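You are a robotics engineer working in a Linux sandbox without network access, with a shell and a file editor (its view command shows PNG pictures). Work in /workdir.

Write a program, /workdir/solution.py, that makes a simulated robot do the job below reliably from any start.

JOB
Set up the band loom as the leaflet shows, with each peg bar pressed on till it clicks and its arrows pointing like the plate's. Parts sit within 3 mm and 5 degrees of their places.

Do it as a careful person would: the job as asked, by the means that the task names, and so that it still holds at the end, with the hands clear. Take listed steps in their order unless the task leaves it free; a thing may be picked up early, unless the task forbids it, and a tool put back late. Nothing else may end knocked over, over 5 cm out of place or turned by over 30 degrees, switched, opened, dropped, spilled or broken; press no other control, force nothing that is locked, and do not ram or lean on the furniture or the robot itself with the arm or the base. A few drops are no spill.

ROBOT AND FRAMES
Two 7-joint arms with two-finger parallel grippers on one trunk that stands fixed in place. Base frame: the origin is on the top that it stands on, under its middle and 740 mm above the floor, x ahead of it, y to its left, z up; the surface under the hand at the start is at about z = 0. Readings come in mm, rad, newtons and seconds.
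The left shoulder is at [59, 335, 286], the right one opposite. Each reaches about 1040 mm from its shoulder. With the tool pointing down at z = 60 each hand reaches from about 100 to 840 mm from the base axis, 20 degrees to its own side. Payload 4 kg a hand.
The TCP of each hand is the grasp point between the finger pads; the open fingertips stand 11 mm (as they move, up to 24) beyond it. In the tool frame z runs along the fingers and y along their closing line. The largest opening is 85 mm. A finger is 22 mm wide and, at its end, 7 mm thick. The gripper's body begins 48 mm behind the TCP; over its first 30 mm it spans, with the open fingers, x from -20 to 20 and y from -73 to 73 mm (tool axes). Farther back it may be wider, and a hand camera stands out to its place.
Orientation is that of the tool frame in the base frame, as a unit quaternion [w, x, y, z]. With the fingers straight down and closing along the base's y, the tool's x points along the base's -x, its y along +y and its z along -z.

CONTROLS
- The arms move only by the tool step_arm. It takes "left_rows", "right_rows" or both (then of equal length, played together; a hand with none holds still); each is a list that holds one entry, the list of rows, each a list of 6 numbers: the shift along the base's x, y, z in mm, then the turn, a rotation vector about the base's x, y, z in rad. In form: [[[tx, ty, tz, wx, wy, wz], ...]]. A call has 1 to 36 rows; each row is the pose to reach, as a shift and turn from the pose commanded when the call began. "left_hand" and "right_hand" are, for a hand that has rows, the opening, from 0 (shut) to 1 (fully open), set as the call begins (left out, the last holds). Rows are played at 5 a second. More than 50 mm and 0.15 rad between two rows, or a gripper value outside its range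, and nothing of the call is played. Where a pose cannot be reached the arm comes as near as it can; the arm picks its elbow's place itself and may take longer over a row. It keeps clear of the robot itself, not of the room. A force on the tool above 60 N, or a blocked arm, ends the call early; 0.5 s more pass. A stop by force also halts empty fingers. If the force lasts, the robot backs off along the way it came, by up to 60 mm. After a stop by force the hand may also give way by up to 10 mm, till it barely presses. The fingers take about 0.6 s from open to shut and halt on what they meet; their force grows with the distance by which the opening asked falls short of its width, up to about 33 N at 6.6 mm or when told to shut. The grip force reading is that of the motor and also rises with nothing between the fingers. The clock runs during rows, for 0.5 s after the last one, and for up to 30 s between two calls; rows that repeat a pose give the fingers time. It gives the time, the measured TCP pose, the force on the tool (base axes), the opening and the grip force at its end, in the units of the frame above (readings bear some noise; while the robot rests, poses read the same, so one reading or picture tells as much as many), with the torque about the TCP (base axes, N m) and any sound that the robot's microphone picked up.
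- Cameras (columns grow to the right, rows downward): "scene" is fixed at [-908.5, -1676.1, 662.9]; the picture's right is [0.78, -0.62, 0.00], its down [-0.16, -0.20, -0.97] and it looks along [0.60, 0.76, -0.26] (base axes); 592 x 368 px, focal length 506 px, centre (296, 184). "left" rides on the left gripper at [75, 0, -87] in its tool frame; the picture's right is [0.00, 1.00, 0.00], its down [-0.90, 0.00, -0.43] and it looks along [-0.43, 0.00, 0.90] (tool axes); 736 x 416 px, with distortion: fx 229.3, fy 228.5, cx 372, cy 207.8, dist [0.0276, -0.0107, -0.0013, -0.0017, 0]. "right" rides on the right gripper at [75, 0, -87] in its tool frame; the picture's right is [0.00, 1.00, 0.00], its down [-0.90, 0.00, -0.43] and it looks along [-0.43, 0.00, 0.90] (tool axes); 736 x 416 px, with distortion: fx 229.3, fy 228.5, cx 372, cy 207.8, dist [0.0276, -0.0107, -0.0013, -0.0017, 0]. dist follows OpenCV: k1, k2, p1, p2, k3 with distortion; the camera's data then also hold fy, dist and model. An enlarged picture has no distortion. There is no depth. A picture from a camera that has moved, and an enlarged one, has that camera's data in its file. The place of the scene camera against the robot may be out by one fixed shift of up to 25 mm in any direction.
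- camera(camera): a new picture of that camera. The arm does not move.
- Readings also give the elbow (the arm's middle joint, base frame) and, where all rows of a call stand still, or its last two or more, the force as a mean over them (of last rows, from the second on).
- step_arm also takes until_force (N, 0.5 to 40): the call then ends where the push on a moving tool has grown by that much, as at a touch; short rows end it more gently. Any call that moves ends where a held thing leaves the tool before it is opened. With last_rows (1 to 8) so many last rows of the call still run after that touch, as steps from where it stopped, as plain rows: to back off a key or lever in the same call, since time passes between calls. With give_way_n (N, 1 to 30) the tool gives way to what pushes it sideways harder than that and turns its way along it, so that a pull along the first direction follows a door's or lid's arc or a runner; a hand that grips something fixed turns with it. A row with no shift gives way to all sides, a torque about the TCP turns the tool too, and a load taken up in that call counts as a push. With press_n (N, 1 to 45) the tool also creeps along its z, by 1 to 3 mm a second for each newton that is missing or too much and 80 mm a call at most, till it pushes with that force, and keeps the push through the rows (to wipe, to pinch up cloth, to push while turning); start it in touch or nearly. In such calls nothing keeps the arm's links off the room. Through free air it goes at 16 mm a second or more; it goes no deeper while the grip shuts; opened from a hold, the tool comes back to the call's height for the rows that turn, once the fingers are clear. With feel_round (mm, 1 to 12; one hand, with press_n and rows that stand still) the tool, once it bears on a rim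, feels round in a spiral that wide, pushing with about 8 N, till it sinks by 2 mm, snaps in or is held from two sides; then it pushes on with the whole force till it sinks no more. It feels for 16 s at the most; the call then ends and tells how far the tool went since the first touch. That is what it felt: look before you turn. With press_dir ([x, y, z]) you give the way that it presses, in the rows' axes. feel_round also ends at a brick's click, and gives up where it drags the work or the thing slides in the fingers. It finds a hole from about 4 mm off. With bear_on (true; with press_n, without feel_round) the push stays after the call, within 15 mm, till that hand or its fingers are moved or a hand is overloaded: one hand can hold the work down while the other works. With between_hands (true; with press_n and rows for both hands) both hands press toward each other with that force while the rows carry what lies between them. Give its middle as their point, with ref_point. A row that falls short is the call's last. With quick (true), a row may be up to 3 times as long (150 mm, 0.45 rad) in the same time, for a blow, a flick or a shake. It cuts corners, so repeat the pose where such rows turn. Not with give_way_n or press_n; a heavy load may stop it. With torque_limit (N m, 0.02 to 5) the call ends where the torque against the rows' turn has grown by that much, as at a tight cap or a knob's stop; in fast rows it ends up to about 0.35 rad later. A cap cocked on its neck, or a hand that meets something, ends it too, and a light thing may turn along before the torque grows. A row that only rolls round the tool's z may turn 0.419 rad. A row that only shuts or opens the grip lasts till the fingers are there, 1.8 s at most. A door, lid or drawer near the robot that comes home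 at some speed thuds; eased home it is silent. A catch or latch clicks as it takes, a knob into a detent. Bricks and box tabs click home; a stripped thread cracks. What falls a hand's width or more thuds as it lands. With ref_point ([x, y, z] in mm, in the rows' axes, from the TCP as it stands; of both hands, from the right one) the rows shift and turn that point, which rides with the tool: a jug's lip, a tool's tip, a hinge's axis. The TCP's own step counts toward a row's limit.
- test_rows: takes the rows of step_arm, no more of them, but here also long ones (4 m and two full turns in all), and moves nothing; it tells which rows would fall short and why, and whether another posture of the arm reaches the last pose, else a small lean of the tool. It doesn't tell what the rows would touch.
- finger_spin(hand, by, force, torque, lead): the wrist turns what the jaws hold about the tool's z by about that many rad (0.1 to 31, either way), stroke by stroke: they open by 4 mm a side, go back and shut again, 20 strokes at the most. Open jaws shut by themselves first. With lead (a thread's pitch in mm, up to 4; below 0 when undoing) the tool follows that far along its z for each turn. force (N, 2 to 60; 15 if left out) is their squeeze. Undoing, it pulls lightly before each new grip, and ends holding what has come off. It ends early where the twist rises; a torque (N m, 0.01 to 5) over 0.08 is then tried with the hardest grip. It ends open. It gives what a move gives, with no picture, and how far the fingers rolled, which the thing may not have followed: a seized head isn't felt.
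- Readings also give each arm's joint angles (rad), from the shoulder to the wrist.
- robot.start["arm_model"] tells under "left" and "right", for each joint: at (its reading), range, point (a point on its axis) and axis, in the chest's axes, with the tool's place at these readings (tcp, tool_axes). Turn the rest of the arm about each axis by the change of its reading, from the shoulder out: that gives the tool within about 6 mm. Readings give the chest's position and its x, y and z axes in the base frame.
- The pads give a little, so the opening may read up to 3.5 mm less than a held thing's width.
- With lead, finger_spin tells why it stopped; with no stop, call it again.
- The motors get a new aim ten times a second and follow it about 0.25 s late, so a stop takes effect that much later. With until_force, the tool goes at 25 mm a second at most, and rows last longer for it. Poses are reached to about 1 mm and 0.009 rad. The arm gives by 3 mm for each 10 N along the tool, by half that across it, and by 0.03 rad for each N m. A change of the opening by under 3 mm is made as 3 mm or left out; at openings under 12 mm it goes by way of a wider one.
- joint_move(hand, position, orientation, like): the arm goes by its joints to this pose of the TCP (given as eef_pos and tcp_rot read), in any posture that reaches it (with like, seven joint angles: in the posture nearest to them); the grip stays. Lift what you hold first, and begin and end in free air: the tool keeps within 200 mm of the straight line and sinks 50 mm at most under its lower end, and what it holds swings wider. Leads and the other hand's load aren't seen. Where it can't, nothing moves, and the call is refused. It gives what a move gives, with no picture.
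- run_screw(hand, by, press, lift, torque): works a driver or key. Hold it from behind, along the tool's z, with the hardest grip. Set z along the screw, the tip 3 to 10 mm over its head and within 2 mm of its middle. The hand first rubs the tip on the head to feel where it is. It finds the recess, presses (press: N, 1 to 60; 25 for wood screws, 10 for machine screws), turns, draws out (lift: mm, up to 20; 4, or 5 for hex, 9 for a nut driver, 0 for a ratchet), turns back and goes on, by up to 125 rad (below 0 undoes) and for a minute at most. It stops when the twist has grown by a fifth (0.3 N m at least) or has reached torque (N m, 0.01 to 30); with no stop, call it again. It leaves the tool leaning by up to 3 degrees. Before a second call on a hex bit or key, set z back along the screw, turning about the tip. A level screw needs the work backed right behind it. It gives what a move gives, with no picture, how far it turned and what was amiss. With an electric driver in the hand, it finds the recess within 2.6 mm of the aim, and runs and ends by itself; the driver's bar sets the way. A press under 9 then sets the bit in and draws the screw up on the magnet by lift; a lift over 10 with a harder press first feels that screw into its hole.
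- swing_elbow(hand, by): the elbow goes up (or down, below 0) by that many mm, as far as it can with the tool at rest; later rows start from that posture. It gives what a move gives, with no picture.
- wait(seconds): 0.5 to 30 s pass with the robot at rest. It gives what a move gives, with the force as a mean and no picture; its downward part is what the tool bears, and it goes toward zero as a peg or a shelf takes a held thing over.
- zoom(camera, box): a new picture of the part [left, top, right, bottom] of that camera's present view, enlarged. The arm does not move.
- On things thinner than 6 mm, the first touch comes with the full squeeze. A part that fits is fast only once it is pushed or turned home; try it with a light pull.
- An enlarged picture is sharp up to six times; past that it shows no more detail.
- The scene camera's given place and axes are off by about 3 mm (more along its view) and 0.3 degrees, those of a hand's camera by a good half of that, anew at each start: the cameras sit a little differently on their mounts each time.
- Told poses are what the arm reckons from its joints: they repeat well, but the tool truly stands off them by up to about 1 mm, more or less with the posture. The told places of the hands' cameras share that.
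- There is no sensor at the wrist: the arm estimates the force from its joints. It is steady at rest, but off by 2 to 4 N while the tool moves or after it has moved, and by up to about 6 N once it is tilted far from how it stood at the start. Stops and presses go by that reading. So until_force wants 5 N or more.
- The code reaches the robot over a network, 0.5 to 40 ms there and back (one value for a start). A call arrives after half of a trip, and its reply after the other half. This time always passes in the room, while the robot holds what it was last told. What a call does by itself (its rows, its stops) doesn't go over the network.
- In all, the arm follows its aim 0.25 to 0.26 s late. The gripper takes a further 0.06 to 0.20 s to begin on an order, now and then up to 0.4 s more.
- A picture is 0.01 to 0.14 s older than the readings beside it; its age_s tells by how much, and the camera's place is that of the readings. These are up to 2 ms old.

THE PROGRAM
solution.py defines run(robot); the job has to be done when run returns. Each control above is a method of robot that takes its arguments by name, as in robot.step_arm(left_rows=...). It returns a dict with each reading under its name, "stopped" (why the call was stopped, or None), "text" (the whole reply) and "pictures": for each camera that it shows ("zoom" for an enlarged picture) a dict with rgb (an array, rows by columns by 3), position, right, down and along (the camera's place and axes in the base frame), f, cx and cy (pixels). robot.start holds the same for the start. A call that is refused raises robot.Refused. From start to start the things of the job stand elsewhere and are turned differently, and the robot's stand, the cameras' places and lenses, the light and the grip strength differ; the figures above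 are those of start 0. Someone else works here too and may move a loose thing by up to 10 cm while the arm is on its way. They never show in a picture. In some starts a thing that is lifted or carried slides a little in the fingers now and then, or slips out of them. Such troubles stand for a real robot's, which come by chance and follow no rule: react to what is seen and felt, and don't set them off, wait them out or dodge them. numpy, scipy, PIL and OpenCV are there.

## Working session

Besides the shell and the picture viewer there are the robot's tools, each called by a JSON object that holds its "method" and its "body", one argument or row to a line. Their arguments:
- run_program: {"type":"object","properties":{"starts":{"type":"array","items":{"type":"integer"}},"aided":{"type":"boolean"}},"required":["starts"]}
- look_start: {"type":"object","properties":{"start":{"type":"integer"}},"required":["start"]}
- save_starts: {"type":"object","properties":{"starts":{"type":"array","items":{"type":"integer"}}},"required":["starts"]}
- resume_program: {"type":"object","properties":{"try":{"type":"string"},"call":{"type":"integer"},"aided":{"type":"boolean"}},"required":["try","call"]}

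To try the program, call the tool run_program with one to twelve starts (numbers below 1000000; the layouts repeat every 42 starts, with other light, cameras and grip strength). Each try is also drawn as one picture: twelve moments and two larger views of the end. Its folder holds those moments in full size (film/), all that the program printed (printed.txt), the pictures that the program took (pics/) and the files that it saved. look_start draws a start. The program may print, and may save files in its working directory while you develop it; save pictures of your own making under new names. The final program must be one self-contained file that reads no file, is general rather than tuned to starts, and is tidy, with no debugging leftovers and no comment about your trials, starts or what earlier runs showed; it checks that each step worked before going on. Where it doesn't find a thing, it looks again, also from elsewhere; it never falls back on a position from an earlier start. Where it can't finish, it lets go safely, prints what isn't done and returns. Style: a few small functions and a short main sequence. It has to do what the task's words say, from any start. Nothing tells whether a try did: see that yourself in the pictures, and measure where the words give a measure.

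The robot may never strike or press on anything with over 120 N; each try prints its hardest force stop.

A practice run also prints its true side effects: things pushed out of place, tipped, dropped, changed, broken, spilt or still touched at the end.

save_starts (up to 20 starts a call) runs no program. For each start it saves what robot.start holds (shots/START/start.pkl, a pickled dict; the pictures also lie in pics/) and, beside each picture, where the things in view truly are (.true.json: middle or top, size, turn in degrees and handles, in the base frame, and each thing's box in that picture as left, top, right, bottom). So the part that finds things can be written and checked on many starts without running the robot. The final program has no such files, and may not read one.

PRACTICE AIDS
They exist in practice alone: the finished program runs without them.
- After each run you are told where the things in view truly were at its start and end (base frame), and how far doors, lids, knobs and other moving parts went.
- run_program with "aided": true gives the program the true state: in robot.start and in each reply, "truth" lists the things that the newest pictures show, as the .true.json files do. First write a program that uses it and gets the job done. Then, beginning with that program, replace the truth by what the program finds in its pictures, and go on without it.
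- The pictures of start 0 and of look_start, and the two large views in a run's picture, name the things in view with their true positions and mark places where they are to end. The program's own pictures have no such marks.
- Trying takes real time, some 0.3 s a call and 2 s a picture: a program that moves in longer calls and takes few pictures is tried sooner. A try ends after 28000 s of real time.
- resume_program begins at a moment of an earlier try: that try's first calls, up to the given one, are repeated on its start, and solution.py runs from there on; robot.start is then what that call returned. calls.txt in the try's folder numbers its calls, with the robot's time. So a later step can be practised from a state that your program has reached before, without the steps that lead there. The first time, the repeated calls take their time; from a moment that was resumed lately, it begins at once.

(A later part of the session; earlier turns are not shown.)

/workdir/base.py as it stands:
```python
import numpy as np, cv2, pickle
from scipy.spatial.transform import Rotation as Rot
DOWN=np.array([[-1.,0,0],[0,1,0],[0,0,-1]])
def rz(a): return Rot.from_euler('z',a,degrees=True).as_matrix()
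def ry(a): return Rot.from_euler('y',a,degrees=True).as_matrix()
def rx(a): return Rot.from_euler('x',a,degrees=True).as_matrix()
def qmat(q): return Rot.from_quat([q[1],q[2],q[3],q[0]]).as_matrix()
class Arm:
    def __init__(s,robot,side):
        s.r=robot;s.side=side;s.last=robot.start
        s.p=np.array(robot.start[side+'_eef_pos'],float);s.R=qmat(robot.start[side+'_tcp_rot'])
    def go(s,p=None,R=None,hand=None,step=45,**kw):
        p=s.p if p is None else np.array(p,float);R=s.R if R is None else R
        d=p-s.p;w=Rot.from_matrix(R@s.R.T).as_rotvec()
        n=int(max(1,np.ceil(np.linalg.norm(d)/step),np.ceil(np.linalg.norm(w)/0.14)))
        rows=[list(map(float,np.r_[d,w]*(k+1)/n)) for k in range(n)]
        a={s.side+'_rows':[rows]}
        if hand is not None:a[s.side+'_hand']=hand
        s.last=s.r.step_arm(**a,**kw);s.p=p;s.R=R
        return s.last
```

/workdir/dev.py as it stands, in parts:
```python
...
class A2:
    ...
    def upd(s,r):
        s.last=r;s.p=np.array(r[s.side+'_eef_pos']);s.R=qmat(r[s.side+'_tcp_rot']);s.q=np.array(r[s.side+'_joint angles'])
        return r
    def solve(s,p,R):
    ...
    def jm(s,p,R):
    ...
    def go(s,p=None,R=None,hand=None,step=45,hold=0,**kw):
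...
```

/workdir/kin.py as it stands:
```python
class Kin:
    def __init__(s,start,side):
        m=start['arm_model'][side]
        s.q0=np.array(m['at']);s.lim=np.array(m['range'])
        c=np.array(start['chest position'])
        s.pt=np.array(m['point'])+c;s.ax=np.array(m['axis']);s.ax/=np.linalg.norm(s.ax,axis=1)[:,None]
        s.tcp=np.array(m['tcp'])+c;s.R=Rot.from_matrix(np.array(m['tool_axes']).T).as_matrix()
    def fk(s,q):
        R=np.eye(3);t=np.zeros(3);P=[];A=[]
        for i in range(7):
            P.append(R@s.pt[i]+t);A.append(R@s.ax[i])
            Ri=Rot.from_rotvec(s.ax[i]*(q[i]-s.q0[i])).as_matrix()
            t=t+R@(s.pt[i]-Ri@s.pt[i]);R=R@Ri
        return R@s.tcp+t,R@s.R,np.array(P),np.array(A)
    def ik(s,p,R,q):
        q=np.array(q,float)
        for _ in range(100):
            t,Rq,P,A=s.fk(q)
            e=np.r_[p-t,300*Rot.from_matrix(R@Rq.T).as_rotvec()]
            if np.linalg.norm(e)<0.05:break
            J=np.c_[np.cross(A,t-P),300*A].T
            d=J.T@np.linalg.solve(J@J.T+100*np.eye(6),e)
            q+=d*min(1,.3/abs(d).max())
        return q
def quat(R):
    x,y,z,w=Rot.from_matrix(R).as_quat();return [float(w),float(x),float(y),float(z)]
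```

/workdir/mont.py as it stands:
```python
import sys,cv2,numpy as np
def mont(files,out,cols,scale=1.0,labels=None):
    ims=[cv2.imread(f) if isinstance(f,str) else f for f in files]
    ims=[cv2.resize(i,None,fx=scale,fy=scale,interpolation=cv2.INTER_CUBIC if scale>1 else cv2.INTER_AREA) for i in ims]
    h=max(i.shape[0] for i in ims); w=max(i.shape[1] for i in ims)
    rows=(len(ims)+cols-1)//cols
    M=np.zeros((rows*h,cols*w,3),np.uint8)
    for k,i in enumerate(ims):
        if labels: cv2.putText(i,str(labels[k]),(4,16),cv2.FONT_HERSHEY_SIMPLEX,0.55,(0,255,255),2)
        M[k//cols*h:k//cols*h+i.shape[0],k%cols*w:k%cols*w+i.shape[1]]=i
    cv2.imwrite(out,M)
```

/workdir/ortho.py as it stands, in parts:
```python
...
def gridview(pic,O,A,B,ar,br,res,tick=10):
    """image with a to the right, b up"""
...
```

View /workdir/v/a.png

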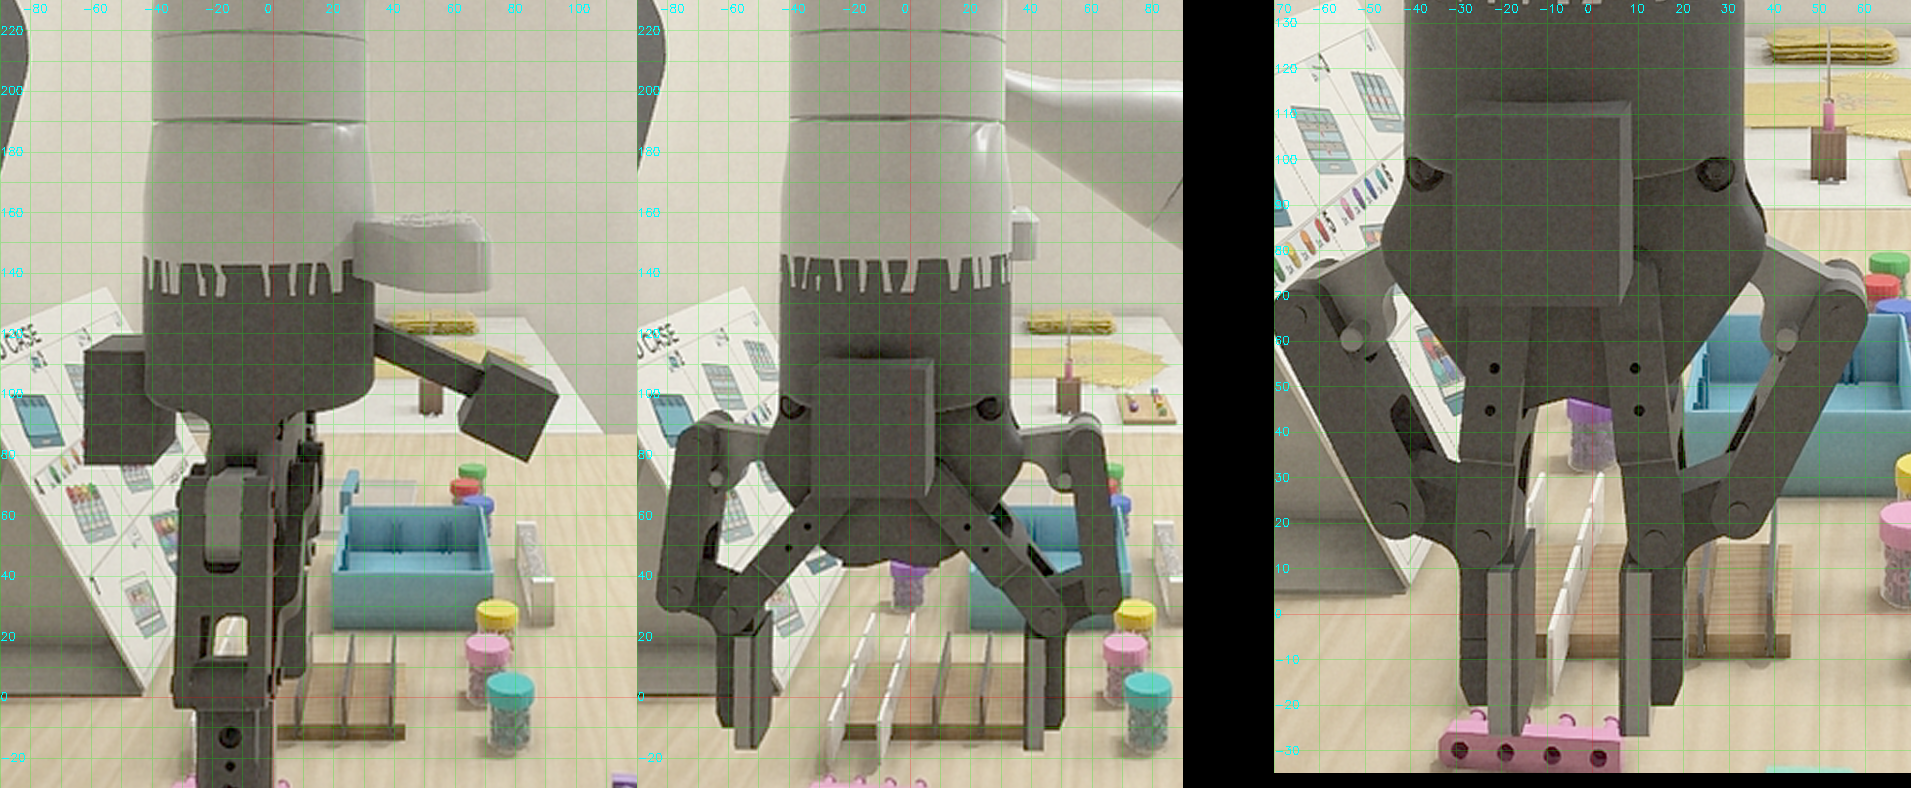

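```bash
cd /workdir
cat >> ortho.py <<'E'
import json
def loadpic(f):
    d={k:(np.array(v) if isinstance(v,list) else v) for k,v in json.load(open(f+'.json')).items()}
    d['rgb']=cv2.imread(f+'.png')[...,::-1].copy();return d
E
python3 -c "
from mont import *
from ortho import *
L=lambda n:pickle.load(open(f'runs/008_start5/{n}.pkl','rb'))
def br(p): p['rgb']=(255*(p['rgb']/255)**.7).astype(np.uint8);return p
X=[0,-1,0];Y=[1,0,0];Z=[0,0,1]
a=gridview(br(loadpic('runs/005_start5/pics/015_zoom')),[375,0,8],X,Y,(-135,135),(-105,105),.28)
b=gridview(br(L('plate0')),[375,0,8],X,Y,(-135,135),(-105,105),.28)
c=gridview(br(L('cr0')),[375,0,8],X,Y,(-130,-20),(-100,-35),.115,5)
d=gridview(br(L('cr1')),[375-95,0,0],X,Z,(-130,-20),(-10,55),.115,5)
mont([a,b],'v/a.png',2);mont([c,d],'v/b.png',2)
cv2.imwrite('v/a.png',np.vstack([cv2.imread('v/a.png')[:,:1900],cv2.imread('v/b.png')[:,:1900]]))
"
```

```text
(no output)
```

View /workdir/v/a.png

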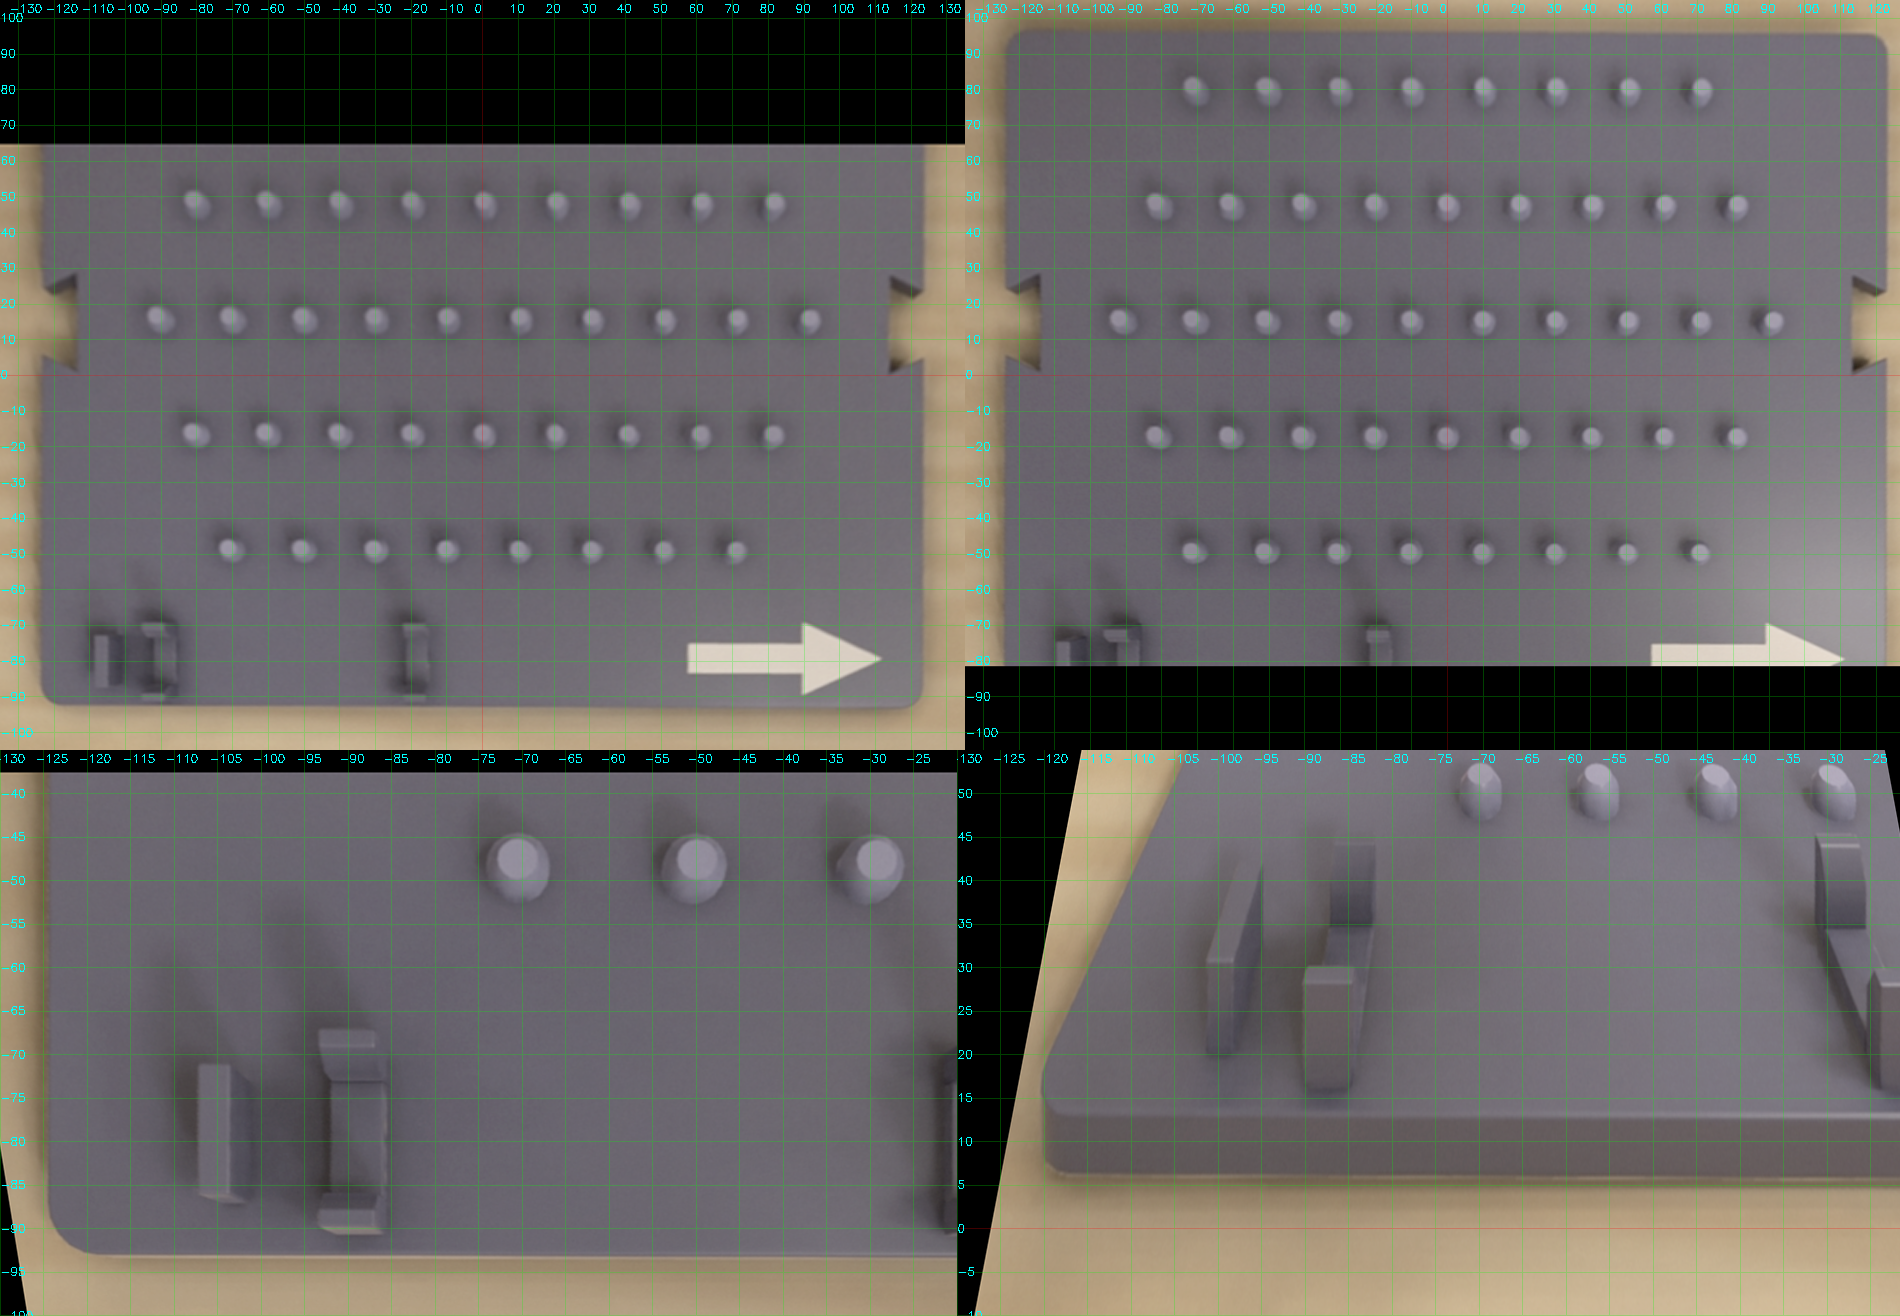

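```bash
cd /workdir
cat base.py kin.py dev.py > solution.py; cat >> solution.py <<'E'
def follow(A,qg):
    qs=[A.q+(qg-A.q)*t for t in np.linspace(0,1,200)]
    P=[A.K.fk(q)[:2] for q in qs]
    keep=[];lp,lR=A.cp,A.cR
    for i,(p,R) in enumerate(P):
        if np.linalg.norm(p-lp)>42 or Rot.from_matrix(R@lR.T).magnitude()>.125 or i==199:
            keep.append((p,R));lp,lR=p,R
    t=time.time();t0=A.last['t'];q0=A.q
    while keep:
        ch,keep=keep[:36],keep[36:]
        rows=[np.r_[p-A.cp,Rot.from_matrix(R@A.cR.T).as_rotvec()].tolist() for p,R in ch]
        try:r=A.upd(A.r.step_arm(**{A.side+'_rows':[rows]}))
        except A.r.Refused as e:print(e);return
        A.cp,A.cR=ch[-1]
    print('real %.1f sim %.1f'%(time.time()-t,r['t']-t0),'want',qg,'got',A.q,(A.p-A.cp).round(1),r['stopped'] or '')
    LOG.append((q0,[(p,R) for p,R in P],A.q))
    if np.linalg.norm(A.p-A.cp)>3:A.cp,A.cR=A.p,A.R;print(r['text'][-400:])
LOG=[]
def run(robot):
    print(time.strftime('%X'))
    np.set_printoptions(precision=2,suppress=True,linewidth=200)
    R=A2(robot,'right');L=A2(robot,'left')
    L.jm([330,290,400],DOWN)
    R.jm([380,-300,300],rz(40)@DOWN)
    for k in range(2):
        R.go(hold=10);print(R.q)
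    for p,yaw,tilt in(([400,-100,150],90,0),([300,-50,120],160,20),([250,-400,120],120,0),([450,-350,130],90,-50),([350,0,120],90,0),([350,0,120],-90,0),([200,-150,150],-120,30),([420,-250,200],180,0),([400,-50,150],90,0)):
        follow(R,R.solve(p,rz(yaw)@ry(tilt)@DOWN))
    R.go(hold=15);print(R.q)
    pickle.dump((LOG,robot.start['arm_model'],robot.start['chest position']),open('log.pkl','wb'))
    print(time.strftime('%X'))
E
```

```text
(no output)
```

{"method": "run_program", "body": {
  "starts": [8,9,15]
}}

```text
start 8: the program crashed; ended at 42 s after 6 calls; force stops 0; side effects: none; picture: runs/009_start8/film.png
truly, at the start (base frame, mm): loom plate middle [325.0, 100.0, 11.0], turned -90.0 degrees; band cup middle [322.0, 424.0, 13.0], turned -85.0 degrees; band cup middle [272.0, -105.0, 13.0], turned -6.0 degrees; band hook middle [137.0, 22.0, 7.0], turned 54.0 degrees; short peg bar middle [448.0, -87.0, 8.0], turned -103.0 degrees; long peg bar middle [260.0, -195.0, 8.0], turned -116.0 degrees; short peg bar middle [432.0, -204.0, 8.0], turned -37.0 degrees; medium peg bar middle [194.0, -102.0, 8.0], turned -65.0 degrees; medium peg bar middle [372.0, -152.0, 8.0], turned 90.0 degrees; medium peg bar middle [198.0, 338.0, 8.0], turned 34.0 degrees; long peg bar middle [79.0, -200.0, 8.0], turned -137.0 degrees; short peg bar middle [358.0, -80.0, 8.0], turned 120.0 degrees; long peg bar middle [485.0, 451.0, 8.0], turned -158.0 degrees; medium peg bar middle [96.0, 227.0, 8.0], turned -152.0 degrees; medium peg bar middle [332.0, 571.0, 8.0], turned 105.0 degrees; medium peg bar middle [400.0, 273.0, 8.0], turned 54.0 degrees
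truly, at the end (base frame, mm): loom plate middle [325.0, 100.0, 11.0], turned -90.0 degrees; band cup middle [322.0, 424.0, 13.0], turned -85.0 degrees; band cup middle [272.0, -105.0, 13.0], turned -6.0 degrees; band hook middle [137.0, 22.0, 7.0], turned 54.0 degrees; short peg bar middle [448.0, -87.0, 8.0], turned -103.0 degrees; long peg bar middle [260.0, -195.0, 8.0], turned -116.0 degrees; short peg bar middle [432.0, -204.0, 8.0], turned -37.0 degrees; medium peg bar middle [194.0, -102.0, 8.0], turned -65.0 degrees; medium peg bar middle [372.0, -152.0, 8.0], turned 90.0 degrees; medium peg bar middle [198.0, 338.0, 8.0], turned 34.0 degrees; long peg bar middle [79.0, -200.0, 8.0], turned -137.0 degrees; short peg bar middle [358.0, -80.0, 8.0], turned 120.0 degrees; long peg bar middle [485.0, 451.0, 8.0], turned -158.0 degrees; medium peg bar middle [96.0, 227.0, 8.0], turned -152.0 degrees; medium peg bar middle [332.0, 571.0, 8.0], turned 105.0 degrees; medium peg bar middle [400.0, 273.0, 8.0], turned 54.0 degrees
05:43:37
jm real 10.2 sim 16.4 [ 0.4 -0.1 -0.4] 
jm real 8.5 sim 31.3 [0.2 0.3 0. ] 
[ 0.12  0.05  0.04  1.83 -0.    1.26 -2.53]
[ 0.12  0.05  0.04  1.83 -0.    1.26 -2.53]
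real 2.5 sim 2.7 want [ 0.62  0.43  0.03  1.87 -0.02  0.84 -2.14] got [ 0.39  0.45 -0.28  1.86  0.16  0.85 -2.31] [ 0.8 -0.6 -0.1] 
real 2.2 sim 2.6 want [ 1.24  0.41  0.12  2.13  0.52  0.63 -1.91] got [ 0.87  0.45 -0.37  2.12  0.78  0.76 -2.17] [ 0.1 -0.3  0.5] 
Traceback (most recent call last):
  File "solution.py", line 134, in run
    follow(R,R.solve(p,rz(yaw)@ry(tilt)@DOWN))
    ~~~~~~^^^^^^^^^^^^^^^^^^^^^^^^^^^^^^^^^^^^
  File "solution.py", line 108, in follow
    qs=[A.q+(qg-A.q)*t for t in np.linspace(0,1,200)]
             ~~^~~~
TypeError: unsupported operand type(s) for -: 'NoneType' and 'float'

start 9: the program crashed; ended at 29 s after 6 calls; force stops 0; side effects: none; picture: runs/009_start9/film.png
truly, at the start (base frame, mm): loom plate middle [375.0, 50.0, 11.0], turned -90.0 degrees; band cup middle [342.0, 367.0, 13.0], turned 175.0 degrees; band cup middle [524.0, -204.0, 13.0], turned -173.0 degrees; band hook middle [220.0, 65.0, 7.0], turned -91.0 degrees; short peg bar middle [256.0, -243.0, 8.0], turned 68.0 degrees; long peg bar middle [156.0, 6.0, 8.0], turned -83.0 degrees; short peg bar middle [320.0, -219.0, 8.0], turned -8.0 degrees; medium peg bar middle [240.0, -93.0, 8.0], turned 97.0 degrees; medium peg bar middle [334.0, -141.0, 8.0], turned 172.0 degrees; medium peg bar middle [417.0, 397.0, 8.0], turned -58.0 degrees; long peg bar middle [153.0, -107.0, 8.0], turned -18.0 degrees; short peg bar middle [203.0, -192.0, 8.0], turned -180.0 degrees; long peg bar middle [91.0, 222.0, 8.0], turned 121.0 degrees; medium peg bar middle [560.0, 389.0, 8.0], turned -67.0 degrees; medium peg bar middle [469.0, 221.0, 8.0], turned -13.0 degrees; medium peg bar middle [173.0, 365.0, 8.0], turned 110.0 degrees
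truly, at the end (base frame, mm): loom plate middle [375.0, 50.0, 11.0], turned -90.0 degrees; band cup middle [342.0, 367.0, 13.0], turned 175.0 degrees; band cup middle [524.0, -204.0, 13.0], turned -173.0 degrees; band hook middle [220.0, 65.0, 7.0], turned -91.0 degrees; short peg bar middle [256.0, -243.0, 8.0], turned 68.0 degrees; long peg bar middle [156.0, 6.0, 8.0], turned -83.0 degrees; short peg bar middle [320.0, -219.0, 8.0], turned -8.0 degrees; medium peg bar middle [240.0, -93.0, 8.0], turned 97.0 degrees; medium peg bar middle [334.0, -141.0, 8.0], turned 172.0 degrees; medium peg bar middle [417.0, 397.0, 8.0], turned -58.0 degrees; long peg bar middle [153.0, -107.0, 8.0], turned -18.0 degrees; short peg bar middle [203.0, -192.0, 8.0], turned -180.0 degrees; long peg bar middle [91.0, 222.0, 8.0], turned 121.0 degrees; medium peg bar middle [560.0, 389.0, 8.0], turned -67.0 degrees; medium peg bar middle [469.0, 221.0, 8.0], turned -13.0 degrees; medium peg bar middle [173.0, 365.0, 8.0], turned 110.0 degrees
05:43:37
jm real 3.2 sim 3.6 [-0.1  0.  -0.2] 
jm real 9.9 sim 18.6 [0.1 0.2 0.4] 
[ 0.07  0.05 -0.02  1.83  0.    1.26 -2.53]
[ 0.07  0.05 -0.02  1.83  0.    1.26 -2.53]
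real 2.2 sim 2.1 want [ 0.62  0.43  0.03  1.87 -0.02  0.84 -2.14] got [ 0.39  0.45 -0.28  1.86  0.16  0.85 -2.32] [-0.2  0.1 -0.1] 
real 1.5 sim 2.6 want [ 1.24  0.41  0.12  2.13  0.52  0.63 -1.91] got [ 0.87  0.45 -0.37  2.12  0.78  0.76 -2.17] [-0.7 -0.1 -0.2] 
Traceback (most recent call last):
  File "solution.py", line 134, in run
    follow(R,R.solve(p,rz(yaw)@ry(tilt)@DOWN))
    ~~~~~~^^^^^^^^^^^^^^^^^^^^^^^^^^^^^^^^^^^^
  File "solution.py", line 108, in follow
    qs=[A.q+(qg-A.q)*t for t in np.linspace(0,1,200)]
             ~~^~~~
TypeError: unsupported operand type(s) for -: 'NoneType' and 'float'

start 15: the program crashed; ended at 29 s after 6 calls; force stops 0; side effects: none; picture: runs/009_start15/film.png
truly, at the start (base frame, mm): loom plate middle [375.0, 50.0, 11.0], turned -90.0 degrees; band cup middle [479.0, 264.0, 13.0], turned 84.0 degrees; band cup middle [472.0, -146.0, 13.0], turned 76.0 degrees; band hook middle [139.0, -116.0, 7.0], turned -93.0 degrees; short peg bar middle [410.0, -295.0, 8.0], turned 47.0 degrees; long peg bar middle [302.0, -322.0, 8.0], turned -172.0 degrees; short peg bar middle [287.0, -132.0, 8.0], turned -106.0 degrees; medium peg bar middle [526.0, -330.0, 8.0], turned 160.0 degrees; medium peg bar middle [339.0, -221.0, 8.0], turned 2.0 degrees; medium peg bar middle [236.0, 112.0, 8.0], turned 106.0 degrees; long peg bar middle [234.0, -107.0, 8.0], turned 99.0 degrees; short peg bar middle [575.0, -260.0, 8.0], turned 125.0 degrees; long peg bar middle [391.0, 214.0, 8.0], turned -165.0 degrees; medium peg bar middle [408.0, 410.0, 8.0], turned -96.0 degrees; medium peg bar middle [289.0, 259.0, 8.0], turned 147.0 degrees; medium peg bar middle [254.0, 401.0, 8.0], turned 170.0 degrees
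truly, at the end (base frame, mm): loom plate middle [375.0, 50.0, 11.0], turned -90.0 degrees; band cup middle [479.0, 264.0, 13.0], turned 84.0 degrees; band cup middle [472.0, -146.0, 13.0], turned 76.0 degrees; band hook middle [139.0, -116.0, 7.0], turned -93.0 degrees; short peg bar middle [410.0, -295.0, 8.0], turned 47.0 degrees; long peg bar middle [302.0, -322.0, 8.0], turned -172.0 degrees; short peg bar middle [287.0, -132.0, 8.0], turned -106.0 degrees; medium peg bar middle [526.0, -330.0, 8.0], turned 160.0 degrees; medium peg bar middle [339.0, -221.0, 8.0], turned 2.0 degrees; medium peg bar middle [236.0, 112.0, 8.0], turned 106.0 degrees; long peg bar middle [234.0, -107.0, 8.0], turned 99.0 degrees; short peg bar middle [575.0, -260.0, 8.0], turned 125.0 degrees; long peg bar middle [391.0, 214.0, 8.0], turned -165.0 degrees; medium peg bar middle [408.0, 410.0, 8.0], turned -96.0 degrees; medium peg bar middle [289.0, 259.0, 8.0], turned 147.0 degrees; medium peg bar middle [254.0, 401.0, 8.0], turned 170.0 degrees
05:43:37
jm real 2.6 sim 3.7 [-0.1  0.   0.1] 
jm real 8.7 sim 18.7 [ 0.   0.2 -0.3] 
[ 0.12  0.05  0.03  1.83 -0.    1.26 -2.53]
[ 0.12  0.05  0.03  1.83 -0.    1.26 -2.53]
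real 1.5 sim 2.0 want [ 0.62  0.43  0.03  1.87 -0.02  0.84 -2.14] got [ 0.39  0.45 -0.27  1.86  0.16  0.85 -2.32] [-0.1  0.9 -0.1] 
real 1.5 sim 2.6 want [ 1.24  0.41  0.12  2.13  0.52  0.63 -1.91] got [ 0.87  0.45 -0.37  2.12  0.78  0.76 -2.17] [-0.2  0.4 -0.3] 
Traceback (most recent call last):
  File "solution.py", line 134, in run
    follow(R,R.solve(p,rz(yaw)@ry(tilt)@DOWN))
    ~~~~~~^^^^^^^^^^^^^^^^^^^^^^^^^^^^^^^^^^^^
  File "solution.py", line 108, in follow
    qs=[A.q+(qg-A.q)*t for t in np.linspace(0,1,200)]
             ~~^~~~
TypeError: unsupported operand type(s) for -: 'NoneType' and 'float'
```

```bash
cd /workdir
cat base.py kin.py > t.py; cat >> t.py <<'E'
np.set_printoptions(precision=2,suppress=True,linewidth=200)
K=Kin(pickle.load(open('shots/15/start.pkl','rb')),'right')
q=np.array([0.12,0.05,0.03,1.83,0,1.26,-2.53])
for qg,got in (([0.62,0.43,0.03,1.87,-0.02,0.84,-2.14],[0.39,0.45,-0.27,1.86,0.16,0.85,-2.32]),([1.24,0.41,0.12,2.13,0.52,0.63,-1.91],[0.87,0.45,-0.37,2.12,0.78,0.76,-2.17])):
    c=q.copy()
    for t in np.linspace(0,1,30):
        p,R=K.fk(q+(np.array(qg)-q)*t)[:2];c=K.ik(p,R,c)
    print(c,got);q=np.array(got)
# zero-pose geometry
for side in('left','right'):
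  for s in (0,1,15):
    K=Kin(pickle.load(open(f'shots/{s}/start.pkl','rb')),side)
    p,R,P,A=K.fk(np.zeros(7));print(side,p,R.round(2).ravel(),'\n',P.ravel().round(1),'\n',A.ravel().round(2))
E
python3 t.py
```

```text
[ 0.43  0.45 -0.23  1.86  0.13  0.85 -2.28] [0.39, 0.45, -0.27, 1.86, 0.16, 0.85, -2.32]
[ 0.87  0.44 -0.37  2.12  0.78  0.76 -2.17] [0.87, 0.45, -0.37, 2.12, 0.78, 0.76, -2.17]
left [  60.21  328.61 1330.58] [-1.  0.  0. -0. -1. -0.  0. -0.  1.] 
 [  60.1  330.   157.6   60.1  335.3  285.9   60.1  341.8  496.3   60.1  335.4  706.7   60.2  329.   915.2   60.2  328.8 1021.1   60.2  328.6 1188.6] 
 [ 0.  0. -1.  0.  1.  0.  0.  0.  1. -0.  1.  0.  0. -0.  1. -0.  1.  0.  0. -0.  1.]
left [  60.    328.69 1330.59] [-1.  0.  0. -0. -1.  0.  0.  0.  1.] 
 [  59.9  330.   157.6   59.9  335.4  285.9   59.9  341.7  496.3   59.9  335.4  706.7   60.   329.1  915.1   60.1  328.9 1021.1   60.1  328.7 1188.5] 
 [ 0.  0. -1. -0.  1.  0.  0.  0.  1. -0.  1. -0.  0.  0.  1. -0.  1. -0.  0.  0.  1.]
left [  60.15  328.58 1330.51] [-1.  0.  0. -0. -1. -0.  0. -0.  1.] 
 [  60.1  329.9  157.6   60.1  335.3  285.9   60.1  341.7  496.3   60.1  335.3  706.7   60.1  328.9  915.1   60.1  328.7 1021.    60.1  328.6 1188.5] 
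 [ 0.  0. -1. -0.  1.  0.  0.  0.  1. -0.  1. -0.  0.  0.  1. -0.  1. -0.  0. -0.  1.]
right [  59.88 -328.61 1330.53] [-1.  0. -0. -0. -1.  0. -0.  0.  1.] 
 [  60.1 -330.   157.6   60.1 -335.4  285.9   60.1 -341.7  496.3   60.  -335.3  706.7   60.  -329.   915.1   60.  -328.8 1021.    59.9 -328.6 1188.5] 
 [ 0.  0.  1.  0.  1.  0.  0. -0. -1. -0.  1. -0.  0. -0. -1. -0.  1. -0.  0. -0. -1.]
right [  59.92 -328.64 1330.56] [-1. -0.  0.  0. -1. -0.  0. -0.  1.] 
 [  59.9 -330.   157.6   59.9 -335.4  285.9   59.9 -341.7  496.3   59.9 -335.3  706.7   59.9 -329.   915.2   59.9 -328.9 1021.1   59.9 -328.6 1188.5] 
 [ 0.  0.  1. -0.  1.  0.  0. -0. -1. -0.  1.  0. -0. -0. -1.  0.  1.  0. -0.  0. -1.]
right [  60.08 -328.7  1330.46] [-1. -0. -0.  0. -1.  0. -0.  0.  1.] 
 [  60.1 -330.1  157.6   60.1 -335.5  285.9   60.1 -341.9  496.4   60.1 -335.5  706.7   60.1 -329.1  915.1   60.1 -328.9 1021.    60.  -328.7 1188.4] 
 [ 0.  0.  1.  0.  1.  0.  0. -0. -1.  0.  1.  0.  0. -0. -1.  0.  1. -0.  0. -0. -1.]
```

```bash
cd /workdir
python3 -c "
from mont import *
from ortho import *
S=lambda s:pickle.load(open(f'shots/{s}/start.pkl','rb'))['pictures']['scene']
for s in (0,3,5,11):print(S(s)['position'])
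ims=[gridview(S(s),[0,0,0],[1,0,0],[0,0,1],(-350,200),(-50,1100),1.6,50) for s in (0,5,11)]
ims+=[gridview(S(3),[0,0,0],[1,0,0],[0,0,1],(-200,145),(-50,600),1,50)]
ims+=[gridview(S(0),[0,0,0],[0,-1,0],[0,0,1],(-350,200),(-50,1100),1.6,50)]
mont(ims,'v/a.png',5)
L=lambda n:pickle.load(open(f'runs/008_start5/{n}.pkl','rb'))
c,s=np.cos(np.radians(172)),np.sin(np.radians(172))
a=gridview(L('bar0'),[402,-197,8],[c,s,0],[-s,c,0],(-36,36),(-20,20),.08,2)
b=gridview(L('bar0'),[402,-197,16],[c,s,0],[-s,c,0],(-36,36),(-20,20),.08,2)
c2,s2=np.cos(np.radians(-165)),np.sin(np.radians(-165))
P=loadpic('runs/006_start5/pics/005_zoom')
e=gridview(P,[331,-264,26],[c2,s2,0],[-s2,c2,0],(-36,36),(-32,32),.08,2)
f=gridview(P,[331,-264,8],[c2,s2,0],[-s2,c2,0],(-36,36),(-32,32),.08,2)
cv2.imwrite('v/b.png',np.vstack([np.hstack([a,b]),np.hstack([e,f])]))
"
```

```text
[ -908.5 -1676.1   662.9]
[  73.2 -897.2  559. ]
[ -506.3 -1017.2  1300.5]
[ -635.7 -1049.   1304.4]
```

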